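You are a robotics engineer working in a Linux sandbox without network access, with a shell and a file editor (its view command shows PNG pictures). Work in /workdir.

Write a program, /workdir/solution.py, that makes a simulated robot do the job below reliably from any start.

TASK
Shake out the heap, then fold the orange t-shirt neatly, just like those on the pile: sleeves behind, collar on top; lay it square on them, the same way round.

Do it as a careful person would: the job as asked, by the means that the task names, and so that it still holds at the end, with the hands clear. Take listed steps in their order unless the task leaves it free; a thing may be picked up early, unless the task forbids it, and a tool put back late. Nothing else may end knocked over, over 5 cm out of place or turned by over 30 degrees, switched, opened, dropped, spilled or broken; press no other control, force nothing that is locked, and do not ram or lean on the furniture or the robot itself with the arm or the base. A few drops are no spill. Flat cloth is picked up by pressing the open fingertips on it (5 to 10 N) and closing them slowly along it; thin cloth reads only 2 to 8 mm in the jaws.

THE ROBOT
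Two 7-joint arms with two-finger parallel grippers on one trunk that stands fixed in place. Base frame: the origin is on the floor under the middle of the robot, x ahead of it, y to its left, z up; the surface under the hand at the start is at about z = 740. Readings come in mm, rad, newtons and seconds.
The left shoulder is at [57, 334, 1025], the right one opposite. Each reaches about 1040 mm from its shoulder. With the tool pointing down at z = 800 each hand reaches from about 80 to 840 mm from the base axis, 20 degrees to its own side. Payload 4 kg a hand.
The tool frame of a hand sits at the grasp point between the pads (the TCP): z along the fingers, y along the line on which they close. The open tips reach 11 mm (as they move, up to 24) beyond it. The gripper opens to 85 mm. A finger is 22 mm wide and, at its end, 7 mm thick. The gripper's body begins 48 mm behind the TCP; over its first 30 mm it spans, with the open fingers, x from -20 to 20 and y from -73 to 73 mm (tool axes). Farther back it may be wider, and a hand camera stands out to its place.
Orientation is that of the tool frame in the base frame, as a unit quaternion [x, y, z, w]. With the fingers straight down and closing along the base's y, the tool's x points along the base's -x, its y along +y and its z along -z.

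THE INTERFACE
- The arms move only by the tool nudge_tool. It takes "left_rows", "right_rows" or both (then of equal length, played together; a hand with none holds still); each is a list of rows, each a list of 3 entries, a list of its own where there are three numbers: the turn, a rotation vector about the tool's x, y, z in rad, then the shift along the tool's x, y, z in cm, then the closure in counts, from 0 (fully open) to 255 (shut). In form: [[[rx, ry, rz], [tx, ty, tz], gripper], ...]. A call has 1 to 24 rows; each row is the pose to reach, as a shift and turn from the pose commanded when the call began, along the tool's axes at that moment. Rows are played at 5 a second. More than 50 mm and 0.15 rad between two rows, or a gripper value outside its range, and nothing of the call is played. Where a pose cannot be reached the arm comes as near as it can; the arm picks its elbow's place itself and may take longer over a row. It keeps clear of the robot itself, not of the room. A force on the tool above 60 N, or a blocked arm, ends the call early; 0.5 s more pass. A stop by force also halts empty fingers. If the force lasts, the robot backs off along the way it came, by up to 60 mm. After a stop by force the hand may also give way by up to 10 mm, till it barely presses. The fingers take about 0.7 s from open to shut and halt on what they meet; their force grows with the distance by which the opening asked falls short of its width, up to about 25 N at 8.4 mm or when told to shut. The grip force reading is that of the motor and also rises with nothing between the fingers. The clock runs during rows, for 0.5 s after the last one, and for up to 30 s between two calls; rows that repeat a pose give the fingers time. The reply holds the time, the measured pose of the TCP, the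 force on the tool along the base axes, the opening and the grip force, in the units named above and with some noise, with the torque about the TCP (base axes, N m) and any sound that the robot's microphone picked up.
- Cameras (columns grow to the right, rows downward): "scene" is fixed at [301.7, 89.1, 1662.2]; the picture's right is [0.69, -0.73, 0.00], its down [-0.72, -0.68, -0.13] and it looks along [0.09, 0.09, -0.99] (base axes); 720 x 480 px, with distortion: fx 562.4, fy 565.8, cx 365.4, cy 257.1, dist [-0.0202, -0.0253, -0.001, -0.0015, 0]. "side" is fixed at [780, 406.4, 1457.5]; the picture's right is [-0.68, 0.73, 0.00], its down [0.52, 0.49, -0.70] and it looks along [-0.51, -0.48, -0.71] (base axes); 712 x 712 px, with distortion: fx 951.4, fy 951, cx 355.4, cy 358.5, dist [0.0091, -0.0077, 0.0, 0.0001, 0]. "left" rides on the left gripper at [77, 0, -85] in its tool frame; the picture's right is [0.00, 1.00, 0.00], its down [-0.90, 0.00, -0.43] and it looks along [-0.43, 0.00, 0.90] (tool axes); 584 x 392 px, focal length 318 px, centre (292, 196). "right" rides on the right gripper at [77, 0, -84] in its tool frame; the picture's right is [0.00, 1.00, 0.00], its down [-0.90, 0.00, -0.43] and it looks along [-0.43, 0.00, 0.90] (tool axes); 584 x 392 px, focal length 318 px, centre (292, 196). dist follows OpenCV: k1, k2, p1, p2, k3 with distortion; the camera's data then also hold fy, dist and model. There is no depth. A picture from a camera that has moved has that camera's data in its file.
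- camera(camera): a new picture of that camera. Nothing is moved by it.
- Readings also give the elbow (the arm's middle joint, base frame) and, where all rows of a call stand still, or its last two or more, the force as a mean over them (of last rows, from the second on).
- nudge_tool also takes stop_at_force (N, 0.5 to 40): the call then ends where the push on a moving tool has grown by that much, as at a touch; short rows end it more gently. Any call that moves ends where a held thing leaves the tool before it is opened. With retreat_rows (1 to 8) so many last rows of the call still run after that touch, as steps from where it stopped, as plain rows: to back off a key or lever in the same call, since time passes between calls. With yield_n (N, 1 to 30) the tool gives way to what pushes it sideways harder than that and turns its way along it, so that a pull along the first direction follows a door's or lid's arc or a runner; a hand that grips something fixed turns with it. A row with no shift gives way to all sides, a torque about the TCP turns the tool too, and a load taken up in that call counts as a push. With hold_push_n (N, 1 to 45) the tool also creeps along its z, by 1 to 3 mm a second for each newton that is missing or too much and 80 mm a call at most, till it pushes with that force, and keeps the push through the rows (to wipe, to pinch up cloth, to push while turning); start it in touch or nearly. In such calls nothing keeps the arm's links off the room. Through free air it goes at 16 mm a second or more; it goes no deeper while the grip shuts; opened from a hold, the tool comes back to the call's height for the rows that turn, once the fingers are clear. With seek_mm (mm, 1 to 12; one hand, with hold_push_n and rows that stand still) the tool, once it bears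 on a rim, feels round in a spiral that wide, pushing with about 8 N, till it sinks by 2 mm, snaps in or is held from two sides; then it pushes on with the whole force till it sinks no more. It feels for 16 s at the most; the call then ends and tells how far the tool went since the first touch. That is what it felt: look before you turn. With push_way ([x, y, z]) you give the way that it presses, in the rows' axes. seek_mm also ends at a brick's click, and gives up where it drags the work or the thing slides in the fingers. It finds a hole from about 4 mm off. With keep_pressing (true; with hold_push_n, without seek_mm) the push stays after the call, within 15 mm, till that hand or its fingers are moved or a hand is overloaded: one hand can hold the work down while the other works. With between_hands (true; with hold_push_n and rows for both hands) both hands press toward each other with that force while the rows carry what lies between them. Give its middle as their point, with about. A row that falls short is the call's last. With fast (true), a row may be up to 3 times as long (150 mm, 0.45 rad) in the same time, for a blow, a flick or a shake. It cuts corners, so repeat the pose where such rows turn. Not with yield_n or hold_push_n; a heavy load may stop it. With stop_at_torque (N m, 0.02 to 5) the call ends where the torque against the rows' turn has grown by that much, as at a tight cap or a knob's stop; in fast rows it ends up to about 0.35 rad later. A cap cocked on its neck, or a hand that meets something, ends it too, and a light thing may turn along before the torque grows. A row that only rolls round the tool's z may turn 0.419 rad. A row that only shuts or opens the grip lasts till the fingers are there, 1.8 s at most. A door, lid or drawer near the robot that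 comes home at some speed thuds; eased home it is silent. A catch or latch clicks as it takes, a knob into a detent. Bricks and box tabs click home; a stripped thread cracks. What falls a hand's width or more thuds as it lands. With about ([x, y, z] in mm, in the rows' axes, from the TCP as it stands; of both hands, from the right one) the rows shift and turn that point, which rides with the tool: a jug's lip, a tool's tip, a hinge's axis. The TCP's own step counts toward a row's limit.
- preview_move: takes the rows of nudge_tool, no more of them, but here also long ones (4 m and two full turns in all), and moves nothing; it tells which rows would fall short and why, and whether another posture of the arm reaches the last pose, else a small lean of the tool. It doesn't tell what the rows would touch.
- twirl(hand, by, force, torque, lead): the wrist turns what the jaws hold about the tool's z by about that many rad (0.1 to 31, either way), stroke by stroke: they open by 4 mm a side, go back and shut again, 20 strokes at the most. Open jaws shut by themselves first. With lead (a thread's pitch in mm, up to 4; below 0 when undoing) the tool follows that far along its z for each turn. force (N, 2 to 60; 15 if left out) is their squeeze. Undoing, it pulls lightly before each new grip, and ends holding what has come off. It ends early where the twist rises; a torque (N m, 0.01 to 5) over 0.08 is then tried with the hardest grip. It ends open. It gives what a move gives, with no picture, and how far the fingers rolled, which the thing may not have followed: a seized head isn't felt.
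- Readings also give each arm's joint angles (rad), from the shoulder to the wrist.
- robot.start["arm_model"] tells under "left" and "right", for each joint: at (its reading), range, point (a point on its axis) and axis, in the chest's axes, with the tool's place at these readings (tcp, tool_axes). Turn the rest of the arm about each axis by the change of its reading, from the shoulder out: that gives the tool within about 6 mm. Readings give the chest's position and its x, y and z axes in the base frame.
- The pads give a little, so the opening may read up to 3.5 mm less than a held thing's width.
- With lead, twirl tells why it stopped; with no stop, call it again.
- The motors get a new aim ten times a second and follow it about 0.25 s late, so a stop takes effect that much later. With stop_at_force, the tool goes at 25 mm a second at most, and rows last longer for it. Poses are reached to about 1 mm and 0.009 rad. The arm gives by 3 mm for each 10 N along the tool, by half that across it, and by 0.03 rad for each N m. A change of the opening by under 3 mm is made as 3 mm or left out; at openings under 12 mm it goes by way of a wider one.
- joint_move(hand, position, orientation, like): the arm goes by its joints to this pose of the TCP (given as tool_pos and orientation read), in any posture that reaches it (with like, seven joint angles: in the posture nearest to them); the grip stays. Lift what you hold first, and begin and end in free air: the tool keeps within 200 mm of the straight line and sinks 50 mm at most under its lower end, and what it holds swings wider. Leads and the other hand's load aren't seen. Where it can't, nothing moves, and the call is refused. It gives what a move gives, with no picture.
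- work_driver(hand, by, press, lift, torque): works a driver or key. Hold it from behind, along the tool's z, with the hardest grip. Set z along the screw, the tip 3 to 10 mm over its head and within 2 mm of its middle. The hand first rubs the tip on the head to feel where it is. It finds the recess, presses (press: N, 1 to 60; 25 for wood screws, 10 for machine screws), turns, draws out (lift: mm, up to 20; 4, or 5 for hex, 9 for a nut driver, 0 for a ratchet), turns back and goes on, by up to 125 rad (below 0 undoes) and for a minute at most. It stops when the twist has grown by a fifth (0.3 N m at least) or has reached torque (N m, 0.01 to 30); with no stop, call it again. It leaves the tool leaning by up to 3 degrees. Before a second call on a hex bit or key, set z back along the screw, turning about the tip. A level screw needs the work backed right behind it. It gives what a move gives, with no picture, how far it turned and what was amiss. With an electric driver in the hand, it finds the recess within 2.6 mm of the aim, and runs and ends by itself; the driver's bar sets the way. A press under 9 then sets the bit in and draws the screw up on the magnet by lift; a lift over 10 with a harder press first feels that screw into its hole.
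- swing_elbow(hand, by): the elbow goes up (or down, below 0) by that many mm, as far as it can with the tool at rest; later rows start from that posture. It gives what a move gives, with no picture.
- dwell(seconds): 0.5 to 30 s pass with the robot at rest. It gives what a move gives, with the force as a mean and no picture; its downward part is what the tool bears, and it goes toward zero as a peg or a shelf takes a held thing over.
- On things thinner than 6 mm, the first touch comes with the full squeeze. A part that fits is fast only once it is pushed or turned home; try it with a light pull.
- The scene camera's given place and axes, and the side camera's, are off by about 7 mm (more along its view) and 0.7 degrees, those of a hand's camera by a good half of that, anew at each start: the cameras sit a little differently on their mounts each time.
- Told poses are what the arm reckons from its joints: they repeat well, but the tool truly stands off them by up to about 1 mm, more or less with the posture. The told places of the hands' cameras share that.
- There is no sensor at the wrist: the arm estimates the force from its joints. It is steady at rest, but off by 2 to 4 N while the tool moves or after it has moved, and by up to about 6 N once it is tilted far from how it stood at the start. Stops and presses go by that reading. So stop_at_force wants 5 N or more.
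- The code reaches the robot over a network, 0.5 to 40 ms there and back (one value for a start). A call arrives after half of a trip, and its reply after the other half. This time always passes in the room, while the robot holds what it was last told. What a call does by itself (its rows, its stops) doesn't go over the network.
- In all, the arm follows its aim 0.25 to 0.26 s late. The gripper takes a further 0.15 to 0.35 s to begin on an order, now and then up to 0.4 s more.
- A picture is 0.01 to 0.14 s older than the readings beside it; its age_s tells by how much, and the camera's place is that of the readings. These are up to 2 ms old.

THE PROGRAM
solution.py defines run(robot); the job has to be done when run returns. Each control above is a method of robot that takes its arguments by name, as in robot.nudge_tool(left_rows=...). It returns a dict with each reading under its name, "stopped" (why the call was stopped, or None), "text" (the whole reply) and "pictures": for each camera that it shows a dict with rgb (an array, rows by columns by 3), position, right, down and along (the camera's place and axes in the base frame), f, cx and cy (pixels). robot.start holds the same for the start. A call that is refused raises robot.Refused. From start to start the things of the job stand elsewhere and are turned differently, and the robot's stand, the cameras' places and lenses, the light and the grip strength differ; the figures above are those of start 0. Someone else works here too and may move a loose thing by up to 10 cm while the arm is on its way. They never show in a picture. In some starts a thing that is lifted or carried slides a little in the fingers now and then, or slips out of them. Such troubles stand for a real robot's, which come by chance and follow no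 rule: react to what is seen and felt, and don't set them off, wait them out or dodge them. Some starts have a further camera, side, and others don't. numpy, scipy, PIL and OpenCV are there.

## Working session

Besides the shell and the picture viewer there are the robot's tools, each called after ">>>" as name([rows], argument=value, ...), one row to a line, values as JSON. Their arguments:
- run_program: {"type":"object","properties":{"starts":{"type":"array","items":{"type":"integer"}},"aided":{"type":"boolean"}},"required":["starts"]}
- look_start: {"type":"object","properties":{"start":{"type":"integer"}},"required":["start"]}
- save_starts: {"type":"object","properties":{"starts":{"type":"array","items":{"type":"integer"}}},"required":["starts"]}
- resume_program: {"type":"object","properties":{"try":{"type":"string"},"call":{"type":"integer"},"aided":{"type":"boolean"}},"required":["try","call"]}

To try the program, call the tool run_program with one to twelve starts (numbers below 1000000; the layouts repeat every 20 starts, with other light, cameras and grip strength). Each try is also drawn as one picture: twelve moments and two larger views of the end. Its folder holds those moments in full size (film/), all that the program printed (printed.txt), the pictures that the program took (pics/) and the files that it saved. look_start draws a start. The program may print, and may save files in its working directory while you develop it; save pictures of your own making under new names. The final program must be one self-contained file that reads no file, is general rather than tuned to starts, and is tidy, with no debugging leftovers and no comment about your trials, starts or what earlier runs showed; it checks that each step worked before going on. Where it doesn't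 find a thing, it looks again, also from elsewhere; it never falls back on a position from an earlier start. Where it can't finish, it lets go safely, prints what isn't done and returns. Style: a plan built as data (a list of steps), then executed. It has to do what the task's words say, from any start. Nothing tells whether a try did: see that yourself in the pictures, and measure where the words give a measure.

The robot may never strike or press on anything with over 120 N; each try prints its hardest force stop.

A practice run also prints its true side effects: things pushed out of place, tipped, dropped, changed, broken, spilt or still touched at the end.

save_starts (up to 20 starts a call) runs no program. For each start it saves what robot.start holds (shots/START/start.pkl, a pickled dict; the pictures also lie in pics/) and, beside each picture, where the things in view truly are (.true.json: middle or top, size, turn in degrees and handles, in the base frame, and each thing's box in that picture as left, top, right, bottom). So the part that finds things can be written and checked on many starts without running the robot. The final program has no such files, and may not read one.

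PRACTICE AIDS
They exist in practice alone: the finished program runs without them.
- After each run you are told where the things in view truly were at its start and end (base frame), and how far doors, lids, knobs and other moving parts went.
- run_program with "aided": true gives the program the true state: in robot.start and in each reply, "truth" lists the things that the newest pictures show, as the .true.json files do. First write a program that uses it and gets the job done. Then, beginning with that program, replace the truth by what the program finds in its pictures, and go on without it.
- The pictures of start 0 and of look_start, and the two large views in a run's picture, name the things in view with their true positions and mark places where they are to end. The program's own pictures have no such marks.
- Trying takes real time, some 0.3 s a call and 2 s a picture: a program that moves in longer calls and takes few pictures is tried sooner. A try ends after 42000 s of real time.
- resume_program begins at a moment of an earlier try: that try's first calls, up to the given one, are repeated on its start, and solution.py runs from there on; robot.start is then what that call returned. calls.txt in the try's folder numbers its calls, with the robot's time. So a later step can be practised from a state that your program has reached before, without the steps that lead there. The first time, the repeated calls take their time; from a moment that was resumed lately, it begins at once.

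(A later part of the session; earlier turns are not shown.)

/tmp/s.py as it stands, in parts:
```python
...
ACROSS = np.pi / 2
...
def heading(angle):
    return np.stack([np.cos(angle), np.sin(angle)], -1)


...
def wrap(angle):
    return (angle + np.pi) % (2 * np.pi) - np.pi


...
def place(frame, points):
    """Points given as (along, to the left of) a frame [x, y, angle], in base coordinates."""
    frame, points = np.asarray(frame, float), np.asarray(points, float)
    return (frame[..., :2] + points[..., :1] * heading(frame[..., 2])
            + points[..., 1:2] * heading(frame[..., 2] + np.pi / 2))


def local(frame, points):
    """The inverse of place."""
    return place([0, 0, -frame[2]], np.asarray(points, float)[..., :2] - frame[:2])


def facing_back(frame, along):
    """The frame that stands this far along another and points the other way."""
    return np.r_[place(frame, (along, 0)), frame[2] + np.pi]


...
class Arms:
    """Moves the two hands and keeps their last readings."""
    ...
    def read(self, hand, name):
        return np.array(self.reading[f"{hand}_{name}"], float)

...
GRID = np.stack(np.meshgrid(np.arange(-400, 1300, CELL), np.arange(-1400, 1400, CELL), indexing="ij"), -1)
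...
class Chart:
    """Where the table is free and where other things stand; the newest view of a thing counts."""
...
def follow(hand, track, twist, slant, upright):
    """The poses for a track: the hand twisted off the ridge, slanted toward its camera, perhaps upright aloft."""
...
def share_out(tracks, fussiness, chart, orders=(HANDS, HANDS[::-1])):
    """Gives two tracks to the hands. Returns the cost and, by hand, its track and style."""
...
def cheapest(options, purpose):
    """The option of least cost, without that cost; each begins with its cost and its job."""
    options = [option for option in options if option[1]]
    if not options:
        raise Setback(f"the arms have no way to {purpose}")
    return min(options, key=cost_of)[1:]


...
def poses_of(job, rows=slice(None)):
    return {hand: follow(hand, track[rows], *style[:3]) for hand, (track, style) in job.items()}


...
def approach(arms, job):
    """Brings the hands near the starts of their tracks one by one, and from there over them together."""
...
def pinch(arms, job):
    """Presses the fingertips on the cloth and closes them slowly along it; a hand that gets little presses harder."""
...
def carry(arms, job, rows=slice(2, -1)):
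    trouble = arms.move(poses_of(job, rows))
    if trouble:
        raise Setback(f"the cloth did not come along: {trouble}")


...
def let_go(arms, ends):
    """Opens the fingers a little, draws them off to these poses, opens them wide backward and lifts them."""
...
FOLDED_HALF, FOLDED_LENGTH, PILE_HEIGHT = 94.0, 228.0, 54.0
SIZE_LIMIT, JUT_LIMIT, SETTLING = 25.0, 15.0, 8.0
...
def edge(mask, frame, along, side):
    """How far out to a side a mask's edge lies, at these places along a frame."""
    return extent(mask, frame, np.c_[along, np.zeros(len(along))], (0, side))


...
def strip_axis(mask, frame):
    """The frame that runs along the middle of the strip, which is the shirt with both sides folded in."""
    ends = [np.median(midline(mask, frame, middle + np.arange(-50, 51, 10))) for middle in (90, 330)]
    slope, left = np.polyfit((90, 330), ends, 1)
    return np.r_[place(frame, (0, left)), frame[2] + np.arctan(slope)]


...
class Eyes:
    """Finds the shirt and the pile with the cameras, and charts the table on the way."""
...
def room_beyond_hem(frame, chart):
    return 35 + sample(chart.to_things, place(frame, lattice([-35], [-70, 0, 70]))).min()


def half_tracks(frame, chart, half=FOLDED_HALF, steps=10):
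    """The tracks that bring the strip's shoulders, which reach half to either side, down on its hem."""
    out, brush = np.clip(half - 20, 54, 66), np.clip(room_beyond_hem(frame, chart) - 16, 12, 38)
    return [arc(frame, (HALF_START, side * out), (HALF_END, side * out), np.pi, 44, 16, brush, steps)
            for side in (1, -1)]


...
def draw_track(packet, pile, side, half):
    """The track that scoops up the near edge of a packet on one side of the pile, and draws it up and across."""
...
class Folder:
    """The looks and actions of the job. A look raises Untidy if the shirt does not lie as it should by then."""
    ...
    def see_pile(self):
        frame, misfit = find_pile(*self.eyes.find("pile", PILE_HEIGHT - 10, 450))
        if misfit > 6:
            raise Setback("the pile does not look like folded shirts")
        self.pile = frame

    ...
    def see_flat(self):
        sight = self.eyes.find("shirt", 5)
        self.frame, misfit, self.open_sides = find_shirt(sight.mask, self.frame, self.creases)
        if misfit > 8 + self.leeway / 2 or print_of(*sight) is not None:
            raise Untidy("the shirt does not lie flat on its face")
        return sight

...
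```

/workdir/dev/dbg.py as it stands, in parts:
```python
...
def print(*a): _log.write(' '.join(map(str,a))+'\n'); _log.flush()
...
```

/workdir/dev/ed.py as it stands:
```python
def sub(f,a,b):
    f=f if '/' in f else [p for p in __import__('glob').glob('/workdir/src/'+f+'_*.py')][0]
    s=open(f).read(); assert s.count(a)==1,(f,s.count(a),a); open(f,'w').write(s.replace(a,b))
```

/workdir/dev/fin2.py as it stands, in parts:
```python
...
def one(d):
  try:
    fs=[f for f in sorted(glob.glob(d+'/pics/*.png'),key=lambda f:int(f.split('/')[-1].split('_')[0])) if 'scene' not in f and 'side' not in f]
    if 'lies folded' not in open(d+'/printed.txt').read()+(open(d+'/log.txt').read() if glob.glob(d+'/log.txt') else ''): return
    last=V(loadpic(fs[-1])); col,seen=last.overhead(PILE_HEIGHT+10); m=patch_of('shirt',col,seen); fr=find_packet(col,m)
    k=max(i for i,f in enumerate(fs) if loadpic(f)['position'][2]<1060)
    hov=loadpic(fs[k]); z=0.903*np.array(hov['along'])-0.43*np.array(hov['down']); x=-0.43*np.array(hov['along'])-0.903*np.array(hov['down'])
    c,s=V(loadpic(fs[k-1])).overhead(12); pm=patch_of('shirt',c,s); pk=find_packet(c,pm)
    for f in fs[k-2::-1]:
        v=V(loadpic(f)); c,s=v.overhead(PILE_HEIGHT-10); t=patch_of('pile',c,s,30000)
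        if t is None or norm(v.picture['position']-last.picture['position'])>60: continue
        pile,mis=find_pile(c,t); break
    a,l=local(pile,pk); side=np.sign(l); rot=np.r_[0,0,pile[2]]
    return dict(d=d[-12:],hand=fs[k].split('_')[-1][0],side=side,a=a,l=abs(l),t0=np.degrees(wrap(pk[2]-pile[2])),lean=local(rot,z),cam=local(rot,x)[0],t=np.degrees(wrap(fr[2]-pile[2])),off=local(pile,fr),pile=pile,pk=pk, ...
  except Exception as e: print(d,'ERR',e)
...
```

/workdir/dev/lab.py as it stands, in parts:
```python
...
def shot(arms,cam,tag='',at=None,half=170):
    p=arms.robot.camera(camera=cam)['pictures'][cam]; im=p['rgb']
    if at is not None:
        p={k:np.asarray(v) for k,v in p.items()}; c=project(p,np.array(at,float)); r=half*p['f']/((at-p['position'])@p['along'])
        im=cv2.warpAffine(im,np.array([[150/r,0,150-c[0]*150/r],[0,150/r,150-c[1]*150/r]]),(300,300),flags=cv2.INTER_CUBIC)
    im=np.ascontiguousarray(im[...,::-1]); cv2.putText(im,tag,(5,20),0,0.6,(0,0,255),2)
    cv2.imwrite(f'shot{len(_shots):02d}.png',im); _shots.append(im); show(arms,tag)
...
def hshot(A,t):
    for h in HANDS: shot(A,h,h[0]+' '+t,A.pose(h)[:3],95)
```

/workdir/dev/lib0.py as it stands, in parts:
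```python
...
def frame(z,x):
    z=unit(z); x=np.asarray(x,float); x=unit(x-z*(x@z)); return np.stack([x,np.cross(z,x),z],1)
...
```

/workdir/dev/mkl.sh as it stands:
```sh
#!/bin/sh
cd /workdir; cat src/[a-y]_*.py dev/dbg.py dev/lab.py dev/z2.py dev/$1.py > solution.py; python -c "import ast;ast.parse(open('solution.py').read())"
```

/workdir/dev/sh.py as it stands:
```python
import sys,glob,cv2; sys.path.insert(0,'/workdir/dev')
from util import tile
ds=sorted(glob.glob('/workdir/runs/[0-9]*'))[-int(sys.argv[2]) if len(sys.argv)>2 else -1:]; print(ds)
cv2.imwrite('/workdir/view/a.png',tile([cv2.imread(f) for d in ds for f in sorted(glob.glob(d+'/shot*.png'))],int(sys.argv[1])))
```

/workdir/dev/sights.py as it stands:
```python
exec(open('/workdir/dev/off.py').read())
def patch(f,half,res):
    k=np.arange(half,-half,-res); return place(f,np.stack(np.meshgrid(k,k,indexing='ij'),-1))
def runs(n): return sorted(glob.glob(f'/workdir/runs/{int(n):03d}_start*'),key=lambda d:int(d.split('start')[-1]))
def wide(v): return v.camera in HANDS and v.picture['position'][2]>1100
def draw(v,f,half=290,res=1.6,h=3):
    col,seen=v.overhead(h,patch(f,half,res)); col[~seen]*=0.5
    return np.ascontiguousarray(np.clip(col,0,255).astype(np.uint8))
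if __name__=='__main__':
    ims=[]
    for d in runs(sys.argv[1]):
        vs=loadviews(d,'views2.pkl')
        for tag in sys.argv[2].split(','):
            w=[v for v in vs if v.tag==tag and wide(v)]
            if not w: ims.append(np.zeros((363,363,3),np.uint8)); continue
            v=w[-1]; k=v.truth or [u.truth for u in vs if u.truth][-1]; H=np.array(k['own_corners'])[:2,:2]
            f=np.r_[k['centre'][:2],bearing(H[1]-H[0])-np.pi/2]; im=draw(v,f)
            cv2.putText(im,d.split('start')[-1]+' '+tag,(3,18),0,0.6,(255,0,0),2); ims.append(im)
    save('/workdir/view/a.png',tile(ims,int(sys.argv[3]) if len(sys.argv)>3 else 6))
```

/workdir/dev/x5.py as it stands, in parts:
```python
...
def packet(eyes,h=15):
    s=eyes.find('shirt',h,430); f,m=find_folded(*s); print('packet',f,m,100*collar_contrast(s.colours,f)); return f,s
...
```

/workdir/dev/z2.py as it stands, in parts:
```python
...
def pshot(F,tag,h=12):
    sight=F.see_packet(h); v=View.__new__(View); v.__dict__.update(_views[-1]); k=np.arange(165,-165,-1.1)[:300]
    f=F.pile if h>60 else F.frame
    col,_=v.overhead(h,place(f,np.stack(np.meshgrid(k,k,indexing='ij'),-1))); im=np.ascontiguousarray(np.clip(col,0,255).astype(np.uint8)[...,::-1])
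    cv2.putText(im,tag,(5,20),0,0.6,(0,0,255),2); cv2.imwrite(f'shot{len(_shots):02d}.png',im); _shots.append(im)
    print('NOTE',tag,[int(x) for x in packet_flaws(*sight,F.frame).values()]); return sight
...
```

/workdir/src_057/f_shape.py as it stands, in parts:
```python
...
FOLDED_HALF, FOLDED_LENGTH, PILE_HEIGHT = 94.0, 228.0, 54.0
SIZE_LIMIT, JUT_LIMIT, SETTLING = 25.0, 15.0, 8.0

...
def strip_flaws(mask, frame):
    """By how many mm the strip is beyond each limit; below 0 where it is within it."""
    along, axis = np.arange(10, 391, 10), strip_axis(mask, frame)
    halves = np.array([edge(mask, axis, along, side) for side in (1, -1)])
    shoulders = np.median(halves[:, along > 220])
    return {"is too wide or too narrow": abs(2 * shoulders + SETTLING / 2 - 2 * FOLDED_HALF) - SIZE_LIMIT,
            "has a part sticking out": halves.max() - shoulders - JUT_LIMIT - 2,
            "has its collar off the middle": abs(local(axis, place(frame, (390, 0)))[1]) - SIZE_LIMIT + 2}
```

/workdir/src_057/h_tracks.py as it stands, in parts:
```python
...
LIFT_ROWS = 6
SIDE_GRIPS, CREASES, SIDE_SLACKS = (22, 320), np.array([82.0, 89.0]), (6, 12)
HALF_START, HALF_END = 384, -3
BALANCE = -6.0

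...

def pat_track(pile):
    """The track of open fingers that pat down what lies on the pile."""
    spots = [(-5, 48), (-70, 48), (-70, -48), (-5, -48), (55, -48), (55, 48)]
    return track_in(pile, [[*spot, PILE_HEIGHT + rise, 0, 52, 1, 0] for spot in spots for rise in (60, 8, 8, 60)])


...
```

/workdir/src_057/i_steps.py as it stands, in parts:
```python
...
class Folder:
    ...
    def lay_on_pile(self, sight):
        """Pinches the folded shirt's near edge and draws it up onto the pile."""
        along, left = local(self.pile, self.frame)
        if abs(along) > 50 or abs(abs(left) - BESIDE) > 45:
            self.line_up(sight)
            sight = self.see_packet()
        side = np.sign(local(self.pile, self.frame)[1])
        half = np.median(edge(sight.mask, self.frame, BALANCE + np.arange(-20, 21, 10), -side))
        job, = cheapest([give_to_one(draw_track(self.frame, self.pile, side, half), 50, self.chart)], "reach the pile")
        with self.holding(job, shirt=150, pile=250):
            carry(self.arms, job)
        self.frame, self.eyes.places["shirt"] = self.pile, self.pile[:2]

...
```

View /workdir/view/a.png

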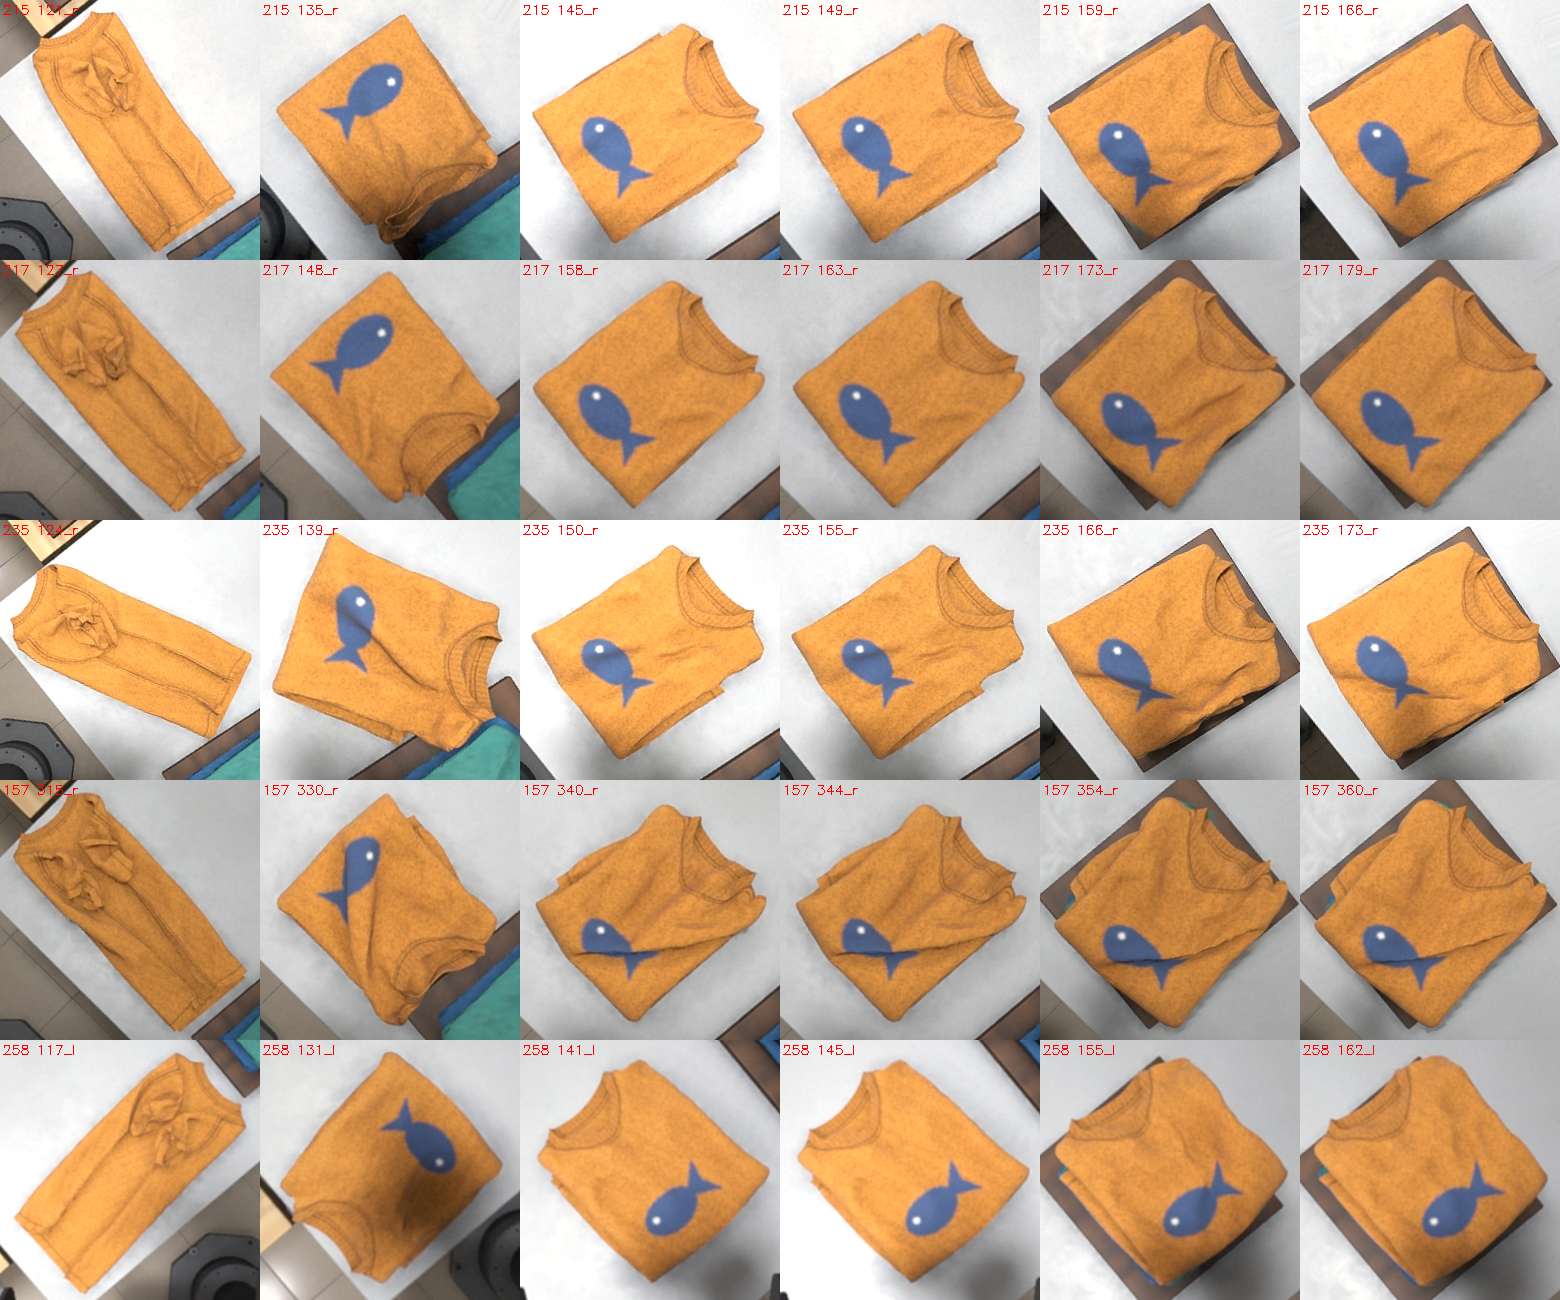

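```bash
cd /workdir && for r in 054_start215 054_start217 055_start235 050_start157; do echo $r; sed -n '/== make_room/,/== line_up/p' runs/$r/log.txt | grep -E "JOB|cost|pinch|!move|=="; done; O=b python dev/w20.py 54/215,54/217,55/235,50/157
```

```text
054_start215
== make_room
cost 12.1 slide the shirt [ 291.74 -550.8     0.54]
JOB r [ 561. -594.] [-3.14  0.    0.    0.45] lean 0.00>0.00
== fold_in_half
cost 3.2 fold the shirt in half
JOB l [ 601. -288.] [-3.14 -0.3   0.    0.45] lean 0.44>0.63 r [ 671. -400.] [-3.14  0.    1.    0.45] lean 0.07>0.00
[ 70] pinch t 232.5 l p[ 582 -301  747] F[1.0, -2.5, 4.5] w4.2 r p[ 653 -412  743] F[0.5, -0.6, 5.1] w4.2
== line_up
054_start217
== make_room
cost 6.2 slide the shirt [ 359.7  -590.93    0.69]
JOB l [ 656. -434.] [-1.57  0.    0.    0.45] lean 0.99>0.73 r [ 464. -593.] [-0.52  0.    0.    0.45] lean 0.00>0.00
== fold_in_half
cost 2.4 fold the shirt in half
JOB l [ 624. -276.] [-3.14 -0.3   0.    0.45] lean 0.46>0.79 r [ 709. -376.] [-3.14  0.    0.    0.45] lean 0.07>0.35
[ 79] pinch t 291.1 l p[ 609 -289  748] F[1.8, -0.3, 5.7] w6.0 r p[ 693 -389  744] F[-1.4, 0.7, 6.9] w4.5
== line_up
055_start235
== make_room
cost 12.2 slide the shirt [ 394.41 -645.21    1.18]
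JOB r [ 565. -591.] [-3.14  0.    0.    0.45] lean 0.00>0.00
== fold_in_half
cost 6.1 fold the shirt in half
JOB l [ 495. -253.] [-3.14 -0.3   0.    0.  ] lean 0.22>1.12 r [ 615. -308.] [-3.14 -0.3   0.    0.45] lean 0.31>0.46
[103] pinch t 244.6 l p[ 487 -274  745] F[0.6, 1.8, 4.1] w4.0 r p[ 607 -328  746] F[-0.3, 0.4, 4.9] w3.5
== line_up
050_start157
== make_room
cost 7.0 slide the shirt [ 369.78 -597.08    0.72]
JOB l [ 670. -444.] [-1.57  0.    0.    0.45] lean 1.11>0.73 r [ 475. -601.] [-0.52  0.    0.    0.45] lean 0.00>0.00
== fold_in_half
cost 3.3 fold the shirt in half
JOB l [ 621. -271.] [-3.14  0.    1.    0.45] lean 0.45>0.79 r [ 710. -369.] [-3.14  0.    0.    0.45] lean 0.07>0.35
[ 81] pinch t 253.1 l p[ 606 -286  748] F[1.2, 1.2, 6.8] w4.5 r p[ 694 -383  743] F[-0.1, 0.7, 3.6] w4.8
== line_up
== make_room
cost 6.7 slide the shirt [ 374.95 -604.95    0.72]
JOB l [ 665. -440.] [-1.57  0.    0.    0.45] lean 1.09>0.77 r [ 477. -605.] [-0.79  0.    0.    0.45] lean 0.00>0.00
== fold_in_half
cost 2.5 fold the shirt in half
JOB l [ 629. -283.] [-3.14  0.    1.    0.45] lean 0.50>0.85 r [ 718. -382.] [-3.14  0.    0.    0.45] lean 0.07>0.35
[ 53] pinch t 678.4 l p[ 615 -298  748] F[1.7, 2.6, 7.0] w6.7 r p[ 702 -395  743] F[-0.6, 1.3, 4.3] w4.5
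== line_up
215 stay 103.1 9s
   9.1 [-75.  134.8   0.1] half 6.3 arms 3.3 hem 13 over 52.0 [-3.14 -0.3   0.  ] 0.44>0.57 [-3.14  0.    0.  ] 0.07>0.35
217 stay 10.8 8s
   5.4 [-40.2  65.2   0. ] half 4.5 arms 2.6 hem 22 over 36.0 [-3.14 -0.3   0.  ] 0.46>0.75 [-3.14  0.    0.  ] 0.07>0.35
235 stay 102.2 10s
   9.2 [-90.2 140.2   0.1] half 6.0 arms 3.0 hem 13 over 38.0 [-3.14 -0.3   0.  ] 0.40>0.52 [-3.14 -0.3   1.  ] 0.31>0.30
157 stay 11.7 9s
   5.9 [-50.  75.   0.] half 4.7 arms 2.5 hem 20 over 35.0 [-3.14 -0.3   0.  ] 0.48>0.74 [-3.14  0.    0.  ] 0.07>0.35
```

```bash
cd /workdir && python - <<'EOF'
import json,glob
seen=0
for f in sorted(glob.glob('shots/*/pics/*.true.json'))[:40]:
    t=json.load(open(f)); t=t.get('things',t) if isinstance(t,dict) else t
    for k in t:
        if ('teal' in k['name'] or 'blue' in k['name'] or 'orange' in k['name']) and seen<5: print(k); seen+=1
EOF
sed -i "s/cen=local(pk,GRID\[pm\].mean(0)))/cen=local(pk,GRID[pm].mean(0)),own=np.ptp(local(fr,GRID[m]),axis=0),box=np.r_[local(pile,GRID[m]).max(0),-local(pile,GRID[m]).min(0)],med=[np.median(e) for e in packet_edges(m,fr)],pmed=[np.median(e) for e in packet_edges(t,pile)])/" dev/fin2.py; python dev/fin2.py 050 054 055 057 >/dev/null; python - <<'EOF'
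import pickle,numpy as np
np.set_printoptions(suppress=True,precision=1,linewidth=200)
R=pickle.load(open('/tmp/turns.pkl','rb'))
for k in ('size','own','box','med','pmed','off','t'):
    X=np.array([r[k] for r in R]); print(k,X.mean(0),X.std(0),X.min(0),X.max(0))
B=np.array([r['box'] for r in R]); print('box width',np.sort(B[:,1]+B[:,3])); print('box len',np.sort(B[:,0]+B[:,2]))
A=np.array([[1,r['lean'][0],r['t0'],r['a'],r['cen'][0],r['size'][0]-230] for r in R]); y=np.array([r['t'] for r in R])
for cols in ([0,1],[0,1,2],[0,1,4],[0,1,5],[0,1,2,3,4,5]):
    c=np.linalg.lstsq(A[:,cols],y,rcond=None)[0]; print(cols,np.round(c,2).tolist(),(y-A[:,cols]@c).std())
for j in (0,1):
    y=np.array([r['off'][j] for r in R]); A2=np.c_[A[:,:2],np.abs(A[:,1]),[r['t'] for r in R]]; c=np.linalg.lstsq(A2,y,rcond=None)[0]; print('off',j,c,(y-A2@c).std())
EOF
```

```text
{'name': 'small orange t-shirt', 'centre': [448.0, 87.0, 772.0], 'corners': [[353.0, 140.0, 742.0], [510.0, -18.0, 743.0], [544.0, 28.0, 744.0], [411.0, 209.0, 748.0]], 'top_z': 851.0, 'own_corners': [[527.0, 85.0, 741.0], [454.0, 83.0, 741.0], [408.0, 190.0, 741.0], [496.0, 6.0, 741.0]], 'lies_open': 0.2, 'neck': [366.0, 118.0, 745.0], 'box': [0, 0, 167, 138]}
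{'name': 'folded teal t-shirt', 'centre': [461.0, -328.0, 783.0], 'size': [189.0, 229.0, 21.0], 'yaw': -82.0, 'tilt': 0, 'foot_top_z': [773.0, 794.0]}
{'name': 'folded blue t-shirt', 'centre': [472.0, -320.0, 762.0], 'size': [189.0, 229.0, 21.0], 'yaw': -85.0, 'tilt': 0, 'foot_top_z': [750.0, 774.0]}
{'name': 'small orange t-shirt', 'centre': [448.0, 87.0, 772.0], 'corners': [[353.0, 140.0, 742.0], [510.0, -18.0, 743.0], [544.0, 28.0, 744.0], [411.0, 209.0, 748.0]], 'top_z': 851.0, 'own_corners': [[527.0, 85.0, 741.0], [454.0, 83.0, 741.0], [408.0, 190.0, 741.0], [496.0, 6.0, 741.0]], 'lies_open': 0.2, 'neck': [366.0, 118.0, 745.0], 'box': [354, 29, 536, 176]}
{'name': 'folded teal t-shirt', 'centre': [461.0, -328.0, 783.0], 'size': [189.0, 229.0, 21.0], 'yaw': -82.0, 'tilt': 0, 'foot_top_z': [773.0, 794.0], 'box': [25, 21, 208, 202]}
size [230.3 185.9] [6.7 5.6] [217.9 172.4] [249.1 197.8]
own [229.  197.7] [4.9 5. ] [220.2 184.8] [242.4 208.4]
box [114.3  99.  115.8 103. ] [4.2 6.5 5.4 4.9] [ 98.9  89.  102.3  89.5] [123.3 115.1 133.7 114.7]
med [ 95.3 113.2  95.2] [2.5 2.5 2.4] [ 89. 108.  90.] [100. 120. 100.]
pmed [ 89.  109.2  89.1] [1.7 1.6 1.2] [ 85. 106.  87.] [ 92. 113.  92.]
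off [ 0.5 -2.7] [3.6 4.4] [ -9.2 -10.4] [7.4 9.7]
t 1.1796886710689238 3.449721016751156 -7.491260091946464 9.303025334142367
box width [187.8 190.5 191.3 191.6 192.2 193.1 193.5 194.1 194.1 195.4 195.4 196.3 197.6 197.9 198.  198.1 199.4 199.6 200.  200.1 200.2 200.5 201.  201.4 201.5 201.9 201.9 203.5 204.1 204.3 204.4 205.3 206.8
 207.9 208.4 209.4 210.2 211.6 211.6 212.1 215.6 217.  217.1 223.6]
box len [213.1 220.6 221.5 221.7 222.4 222.6 224.6 226.2 226.4 227.1 227.3 227.3 227.4 227.6 227.6 228.5 228.6 228.8 228.9 229.  229.2 229.2 229.8 230.2 230.7 230.7 231.  231.6 231.9 232.  232.  232.1 232.4
 232.6 233.3 233.5 233.7 234.6 238.1 238.5 240.  240.2 241.6 248.2]
[0, 1] [1.41, 9.15] 2.997618631409851
[0, 1, 2] [1.49, 8.4, 0.22] 2.9605761448413177
[0, 1, 4] [3.0, 8.57, 0.26] 2.955589434332383
[0, 1, 5] [1.42, 8.75, -0.05] 2.977276266105607
[0, 1, 2, 3, 4, 5] [2.55, 8.08, 0.16, -0.03, 0.17, -0.02] 2.938491995831368
off 0 [ 1.4 -0.2  1.2 -0.9] 2.0328005458228016
off 1 [-4.7 -2.8 18.2 -0.1] 3.3979174090456237
```

```bash
cd /workdir && cat > dev/fin4.py <<'EOF'
import pickle
exec(open('/workdir/dev/fin.py').read().split('ims=[]')[0])
np.set_printoptions(suppress=True,precision=2,linewidth=200)
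R=pickle.load(open('/tmp/turns.pkl','rb')); A=[]
for r in R:
    hand='left' if r['hand']=='l' else 'right'; t=draw_track(r['pk'],r['pile'],1,90)
    ps=[follow(hand,t,0.,s,0) for s in (0,-0.3,0.3,0.5)]
    L=[local(np.r_[0,0,r['pile'][2]],p[:,4:6]) for p in ps]; l=min(L,key=lambda l:abs(np.sin(l[0,0])-r['lean'][0]))
    if np.ptp(l[:,0])>0.05: print(r['d'],r['hand'],l[1:-1,0],l[-2,1].round(2),round(r['t'],1),r['off'].round())
    A.append([1,l[1,0],l[-5:-1,0].mean()-l[1,0],r['t0'],r['hand']=='l',r['t']])
A=np.array(A,float); y=A[:,-1]
for cols in ([0,1],[0,1,2],[0,1,2,3],[0,1,2,3,4],[0,1,3,4]):
    c=np.linalg.lstsq(A[:,cols],y,rcond=None)[0]; s=(y-A[:,cols]@c).std(); print(cols,c,s*np.sqrt(np.diag(np.linalg.inv(A[:,cols].T@A[:,cols]))),s)
EOF
python dev/fin4.py; grep -h -A3 "== make_room" runs/05[045]_*/log.txt | grep "NOTE \[" | tr '\n' ' '; grep -h -A1 "== make_room" runs/05[045]_*/log.txt | grep flat | sed 's/.*L //' | tr -d '[]R' | python -c "
import sys,numpy as np
X=np.loadtxt(sys.stdin); W=X[:,:8]+X[:,8:]; np.set_printoptions(suppress=True,precision=1); print(np.median(W,0),W.std(0),W.min(0),W.max(0),sep='\n')"
```

```text
050_start149 r [0.03 0.   0.   0.   0.05 0.08 0.1  0.12 0.14 0.15] -0.3 -1.3 [ 2. -7.]
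050_start151 r [-0.3  -0.3  -0.3  -0.26 -0.18 -0.16 -0.16 -0.2  -0.26 -0.3 ] -0.0 1.1 [-0.  0.]
050_start154 r [0.02 0.   0.   0.   0.02 0.05 0.08 0.09 0.1  0.11] -0.07 -0.3 [ 1. -2.]
050_start158 l [-0.    0.    0.    0.    0.07  0.1   0.12  0.14  0.16  0.17] -0.3 0.5 [ 1. -9.]
054_start202 l [0.48 0.5  0.5  0.5  0.51 0.53 0.56 0.57 0.58 0.6 ] -0.04 2.5 [0. 0.]
054_start208 r [-0.22 -0.3  -0.3  -0.26 -0.19 -0.17 -0.17 -0.2  -0.27 -0.3 ] 0.0 1.8 [-1. -5.]
054_start215 r [-0.27 -0.3  -0.3  -0.23 -0.17 -0.16 -0.17 -0.21 -0.28 -0.3 ] -0.0 -0.6 [7. 1.]
054_start218 l [-0.03  0.    0.    0.    0.07  0.1   0.12  0.14  0.16  0.17] -0.28 0.4 [ 5. -5.]
055_start221 r [ 0.26  0.02  0.01  0.02  0.02  0.01 -0.   -0.02 -0.05 -0.08] 0.03 8.8 [-9. -4.]
055_start222 l [0.48 0.5  0.5  0.5  0.52 0.54 0.56 0.58 0.59 0.61] -0.05 0.9 [-1.  1.]
055_start224 l [0.   0.   0.01 0.06 0.14 0.17 0.2  0.22 0.23 0.25] -0.24 -4.6 [ 7. -9.]
055_start229 r [0.04 0.   0.   0.   0.06 0.08 0.11 0.13 0.14 0.15] -0.32 1.9 [-2. -7.]
055_start234 r [0.03 0.   0.   0.   0.04 0.07 0.09 0.11 0.12 0.13] -0.08 -1.1 [0. 0.]
055_start235 r [-0.3  -0.3  -0.3  -0.23 -0.17 -0.16 -0.17 -0.21 -0.28 -0.3 ] 0.0 -3.9 [6. 5.]
055_start238 l [0.01 0.   0.   0.   0.07 0.1  0.13 0.15 0.16 0.18] -0.29 -2.3 [ 3. -8.]
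057_start241 r [0.22 0.05 0.04 0.04 0.04 0.02 0.01 0.   0.   0.  ] 0.0 9.1 [-7. -6.]
057_start242 l [0.48 0.5  0.5  0.5  0.5  0.52 0.54 0.56 0.57 0.59] -0.04 9.3 [-3.  7.]
057_start251 r [-0.29 -0.3  -0.3  -0.26 -0.18 -0.16 -0.16 -0.2  -0.26 -0.3 ] 0.0 -1.8 [ 4. -3.]
057_start252 r [-0.29 -0.3  -0.3  -0.29 -0.23 -0.21 -0.21 -0.23 -0.29 -0.3 ] 0.0 -1.1 [ 1. -2.]
057_start253 r [-0.29 -0.3  -0.3  -0.25 -0.19 -0.19 -0.21 -0.24 -0.3  -0.3 ] 0.0 -2.4 [2. 6.]
057_start255 r [-0.26 -0.3  -0.3  -0.23 -0.17 -0.16 -0.17 -0.21 -0.28 -0.3 ] 0.0 -7.5 [7. 5.]
057_start258 l [-0.03  0.    0.    0.    0.07  0.1   0.12  0.14  0.16  0.18] -0.29 -0.1 [  4. -10.]
[0, 1] [1.34 9.35] [0.45 2.35] 2.9575047193458266
[0, 1, 2] [  1.83   8.82 -18.11] [0.39 1.98 4.26] 2.4905821530937806
[0, 1, 2, 3] [  2.11   7.39 -21.51   0.5 ] [0.37 1.86 4.04 0.17] 2.2667831488034356
[0, 1, 2, 3, 4] [  2.23   8.25 -19.11   0.52  -0.88] [0.43 2.4  5.87 0.17 1.58] 2.258715344166562
[0, 1, 3, 4] [ 2.45 12.4   0.53 -4.62] [0.47 2.27 0.19 1.2 ] 2.5161085143945727
NOTE [-18,-14,-9] NOTE [-18,-14,-16] NOTE [-6,-10,-20] NOTE [-15,-14,-23] NOTE [-20,-9,-15] NOTE [-19,-13,-22] NOTE [-18,-15,-22] NOTE [-13,-14,-18] NOTE [-16,-12,-17] NOTE [-21,-15,-17] NOTE [-18,-13,-20] NOTE [-20,-16,-19] NOTE [-24,-15,-20] NOTE [-20,-12,-23] NOTE [-24,-13,-13] NOTE [-21,-14,-15] NOTE [-24,-16,-22] NOTE [-21,-14,-22] NOTE [-19,-14,-22] NOTE [-24,-14,-14] NOTE [-22,-13,-22] NOTE [-21,-15,-19] NOTE [-20,-14,-15] NOTE [-19,-15,-23] NOTE [-17,-14,-11] NOTE [-19,-13,-19] NOTE [-19,-14,-21] NOTE [-15,-14,-23] NOTE [-15,-11,-21] NOTE [-23,-14,-21] NOTE [-23,-12,-20] NOTE [-25,-13,-21] NOTE [-22,-14,-11] NOTE [-23,-15,-22] NOTE [-23,-14,-21] NOTE [-21,-14,-20] NOTE [-23,-15,-17] NOTE [-23,-12,-18] NOTE [-19,-14,-20] [165. 171. 174. 179. 177. 177.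 180. 181.]
[6.1 5.8 5.4 5.3 5.3 4.8 5.1 6.5]
[152. 158. 164. 169. 168. 168. 161. 147.]
[180. 181. 186. 189. 188. 188. 194. 192.]
```

```bash
cd /workdir && python - <<'EOF'
exec(open('dev/ed.py').read())
sub('h','np.array([82.0, 89.0])','np.array([80.0, 85.5])')
sub('h','BALANCE = -6.0','BALANCE = -3.0')
sub('f','SIZE_LIMIT, JUT_LIMIT, SETTLING = 25.0, 15.0, 8.0','SIZE_LIMIT, JUT_LIMIT, SETTLING = 25.0, 15.0, 10.0')
sub('f','2 * shoulders + SETTLING / 2 - 2 * FOLDED_HALF','2 * shoulders + SETTLING - 2 * FOLDED_HALF')
sub('h','''def pat_track(pile):''','''def balance(job, packet, pile, side):
    """Shifts a drawing track so that the packet comes to lie square, though it starts askew or the hand leans."""
    for hand, (track, style) in job.items():
        first, last = follow(hand, track[[1, -3]], *style[:3])[:, 4:6] @ heading(pile[2])
        along = 12 * first + 32 * (first - last) + 42 * wrap(packet[2] - pile[2])
        track[:, :2] += along * heading(pile[2])
        track[4:, :2] += side * (4 - 15 * abs(first)) * heading(pile[2] + ACROSS)


def pat_track(pile):''')
sub('i','''"reach the pile")
''','''"reach the pile")
        balance(job, self.frame, self.pile, side)
''')
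EOF
grep -n camera runs/057_start255/calls.txt | tail -16 | tr '\n' ';'; ls runs/057_start255/pics | grep png | tail -16 | tr '\n' ' '; echo;  grep -n camera runs/057_start257/calls.txt | tail -16 | tr '\n' ';'; ls runs/057_start257/pics | grep png | tail -16 | tr '\n' ' '; ls runs/057_start255/pics runs/057_start257/pics | grep 000
```

```text
73:73 170.2 s camera;79:79 183.3 s camera;82:82 186.6 s camera;88:88 198.9 s camera;95:95 220.0 s camera;97:97 231.7 s camera;101:101 239.1 s camera;102:102 239.3 s camera;109:109 257.2 s camera;111:111 259.9 s camera;118:118 276.9 s camera;120:120 279.1 s camera;122:122 281.4 s camera;125:125 285.2 s camera;131:131 298.7 s camera;137:137 313.4 s camera;092_right.png 099_right.png 103_right.png 110_right.png 118_right.png 121_right.png 125_left.png 126_right.png 134_right.png 136_right.png 144_right.png 147_right.png 149_right.png 152_right.png 159_right.png 166_right.png 
74:74 187.0 s camera;80:80 200.6 s camera;83:83 205.8 s camera;89:89 218.2 s camera;100:100 261.1 s camera;101:101 271.0 s camera;110:110 301.9 s camera;111:111 302.1 s camera;118:118 321.3 s camera;120:120 323.2 s camera;127:127 341.1 s camera;129:129 343.2 s camera;131:131 345.2 s camera;134:134 349.7 s camera;140:140 363.9 s camera;146:146 380.9 s camera;094_right.png 101_right.png 105_right.png 112_right.png 126_right.png 127_right.png 139_left.png 140_right.png 148_right.png 150_right.png 158_right.png 160_right.png 162_right.png 166_right.png 172_right.png 179_right.png 000_left.json
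000_left.png
000_right.json
000_right.png
000_scene.json
000_scene.png
000_side.json
000_side.png
000_left.json
000_left.png
000_right.json
000_right.png
000_scene.json
000_scene.png
000_side.json
000_side.png
```

View /workdir/runs/057_start255/film.png

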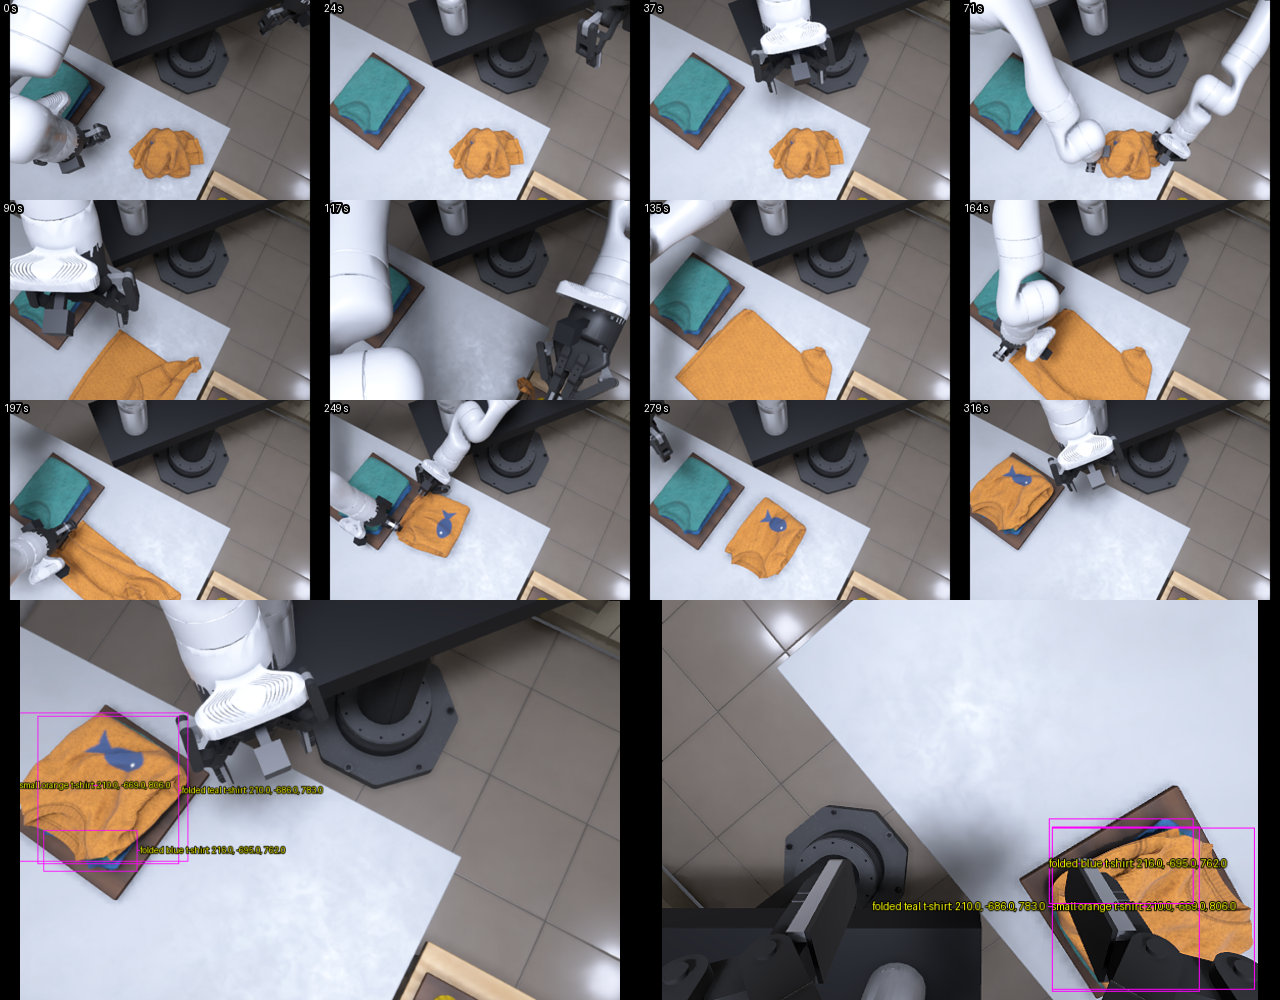

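```bash
cd /workdir && python - <<'EOF'
exec(open('dev/ed.py').read())
sub('h','42 * wrap(packet[2] - pile[2])','42 * side * wrap(packet[2] - pile[2])')
EOF
cat > dev/z3.py <<'EOF'
def fresh(robot):
    F=Folder.__new__(Folder); F.arms=A=Arms(robot); E=F.eyes=Eyes.__new__(Eyes); E.arms=A; F.chart=E.chart=Chart()
    n=255 if A.reading['time_s']<250 else 257
    E.mounts={}; E.sights={}; E.shirt=np.zeros(GRID.shape[:2],bool); E.check_unmoved=lambda *a:None
    F.frame=np.array({255:[300,-550,0.55],257:[365,-595,0.7]}[n]); E.places={'pile':np.array({255:[210,-686.],257:[303,-740.]}[n]),'shirt':place(F.frame,(215,0))}
    F.places={}; F.open_sides=[]; F.creases=[]; F.doubled=False; F.leeway=20; F.last_held=np.zeros((1,2)); _F[:]=[F]; F.pile=None
    F.see_flat(); F.see_pile(); return F,F.see_flat()
def half_job(F,sight):
    axis = strip_axis(sight.mask, F.frame); half=np.mean([edge(sight.mask, axis, [370], side) for side in (1, -1)])
    print('NOTE room',room_beyond_hem(axis,F.chart),'half',half,axis)
    return axis,half
def after(F,axis):
    F.frame, F.doubled = facing_back(axis, 70), True; F.eyes.places["shirt"] = F.frame[:2]; return pshot(F,'packet')
EOF
cat dev/z3.py > dev/z4.py; cat >> dev/z4.py <<'EOF'
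def _run(robot):
    F,sight=fresh(robot); A=F.arms; axis,half=half_job(F,sight); at=np.r_[place(axis,(70,0)),760]
    job,=cheapest([share_out(half_tracks(axis,F.chart,half),14,F.chart)],'fold')
    approach(A,job); pinch(A,job); hshot(A,'pinch')
    carry(A,job,slice(2,7)); hshot(A,'top'); carry(A,job,slice(7,10)); shot(A,'scene','down',at); carry(A,job,slice(10,-1)); hshot(A,'land'); shot(A,'scene','land',at)
    let_go(A,poses_of(job,-1)); after(F,axis); shot(A,'scene','end',at)
EOF
sh dev/mkl.sh z4
```

```text
(no output)
```

>>> resume_program(try="057_start255", call=97)

```text
start 255: the program ran to its end; ended at 295 s after 36 calls; force stops 0; side effects: none; picture: runs/058_start255/film.png
truly, at the start (base frame, mm): small orange t-shirt middle [530.0, -412.0, 772.0], its own corners (two of the hem, then the upper outer ends) [[572.0, -479.0, 741.0], [530.0, -419.0, 741.0], [592.0, -321.0, 741.0], [489.0, -497.0, 741.0]], the middle of its top edge [509.0, -327.0, 745.0], 21% lying open; folded teal t-shirt middle [210.0, -686.0, 783.0], turned -146.0 degrees; folded blue t-shirt middle [216.0, -695.0, 762.0], turned -148.0 degrees; linen board middle [217.0, -688.0, 746.0], turned -147.0 degrees
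truly, at the end (base frame, mm): small orange t-shirt middle [376.0, -536.0, 755.0], its own corners (two of the hem, then the upper outer ends) [[345.0, -614.0, 753.0], [310.0, -561.0, 752.0], [330.0, -564.0, 753.0], [486.0, -549.0, 760.0]], the middle of its top edge [288.0, -624.0, 764.0], 28% lying open; folded teal t-shirt middle [210.0, -686.0, 783.0], turned -146.0 degrees; folded blue t-shirt middle [216.0, -695.0, 762.0], turned -148.0 degrees; linen board middle [217.0, -688.0, 746.0], turned -147.0 degrees
```

>>> resume_program(try="057_start257", call=101)

```text
start 257: the program ran to its end; ended at 327 s after 33 calls; force stops 0; side effects: none; picture: runs/059_start257/film.png
truly, at the start (base frame, mm): small orange t-shirt middle [576.0, -528.0, 772.0], its own corners (two of the hem, then the upper outer ends) [[617.0, -596.0, 741.0], [576.0, -536.0, 741.0], [639.0, -438.0, 741.0], [534.0, -613.0, 741.0]], the middle of its top edge [556.0, -443.0, 745.0], 20% lying open; folded teal t-shirt middle [303.0, -740.0, 783.0], turned -139.0 degrees; folded blue t-shirt middle [310.0, -747.0, 762.0], turned -141.0 degrees; linen board middle [310.0, -741.0, 746.0], turned -140.0 degrees
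truly, at the end (base frame, mm): small orange t-shirt middle [400.0, -523.0, 755.0], its own corners (two of the hem, then the upper outer ends) [[362.0, -576.0, 749.0], [328.0, -522.0, 746.0], [349.0, -539.0, 745.0], [419.0, -548.0, 757.0]], the middle of its top edge [315.0, -606.0, 770.0], 29% lying open; folded teal t-shirt middle [303.0, -740.0, 783.0], turned -139.0 degrees; folded blue t-shirt middle [310.0, -747.0, 762.0], turned -141.0 degrees; linen board middle [310.0, -741.0, 746.0], turned -140.0 degrees
```

```bash
cd /workdir; grep -E "NOTE|JOB|pinch|carry|!move" runs/058_*/log.txt runs/059_*/log.txt | cut -d: -f2-; python dev/sh.py 5 2
```

```text
NOTE room 13.031002 half 93.0 [ 310.22 -587.2     0.66]
JOB l [ 590. -286.] [-3.14 -0.3   0.    0.45] lean 0.41>0.72 r [ 671. -390.] [-3.14  0.    0.    0.45] lean 0.07>0.35
[ 66] pinch t 277.8 l p[ 574 -300  747] F[-0.5, 1.7, 5.5] w3.9 r p[ 655 -402  743] F[-0.1, -3.0, 6.5] w4.7
[  1] l pinch t 277.8 l p[ 574 -300  747] F[-0.5, 1.7, 5.5] w3.9 r p[ 655 -402  743] F[-0.1, -3.0, 6.5] w4.7
[  1] r pinch t 277.8 l p[ 574 -300  747] F[-0.5, 1.7, 5.5] w3.9 r p[ 655 -402  743] F[-0.1, -3.0, 6.5] w4.7
[ 83] carry t 281.1 l p[ 420 -419  911] F[-0.7, 1.2, -0.4] w3.9 r p[ 501 -523  907] F[1.7, -0.8, -2.8] w3.1
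[ 75] carry t 283.6 l p[ 313 -503  853] F[-0.5, -0.7, 3.3] w3.9 r p[ 393 -605  851] F[1.2, -1.8, -1.5] w3.1
[ 79] carry t 285.7 l p[ 266 -537  765] F[0.3, 0.8, 2.9] w3.9 r p[ 348 -642  762] F[0.7, -0.9, -1.4] w3.1
NOTE packet [-18, -13, -26, -9, -21, -21]
NOTE room 27.8062 half 91.0 [ 343.72 -565.97    0.66]
JOB l [ 623. -264.] [-3.14 -0.3   0.    0.45] lean 0.43>0.67 r [ 704. -368.] [-3.14  0.    0.    0.45] lean 0.07>0.35
[100] pinch t 312.0 l p[ 607 -278  747] F[0.3, -0.2, 2.9] w6.1 r p[ 688 -380  744] F[-0.4, 0.6, 6.2] w4.1
[  1] l pinch t 312.0 l p[ 607 -278  747] F[0.3, -0.2, 2.9] w6.1 r p[ 688 -380  744] F[-0.4, 0.6, 6.2] w4.1
[  1] r pinch t 312.0 l p[ 607 -278  747] F[0.3, -0.2, 2.9] w6.1 r p[ 688 -380  744] F[-0.4, 0.6, 6.2] w4.1
[ 79] carry t 314.7 l p[ 451 -397  910] F[0.5, -1.5, -0.8] w4.1 r p[ 533 -501  908] F[-0.6, 0.8, 0.4] w3.7
[ 59] carry t 316.6 l p[ 346 -480  854] F[1.4, -0.9, -1.6] w4.1 r p[ 427 -585  850] F[-1.5, 1.0, 0.5] w3.7
[ 39] carry t 318.2 l p[ 301 -517  764] F[1.0, -1.3, 0.7] w4.1 r p[ 382 -620  762] F[-0.4, 0.8, 1.9] w3.7
NOTE packet [-9, -19, -24, -11, -35, -9]
['/workdir/runs/058_start255', '/workdir/runs/059_start257']
```

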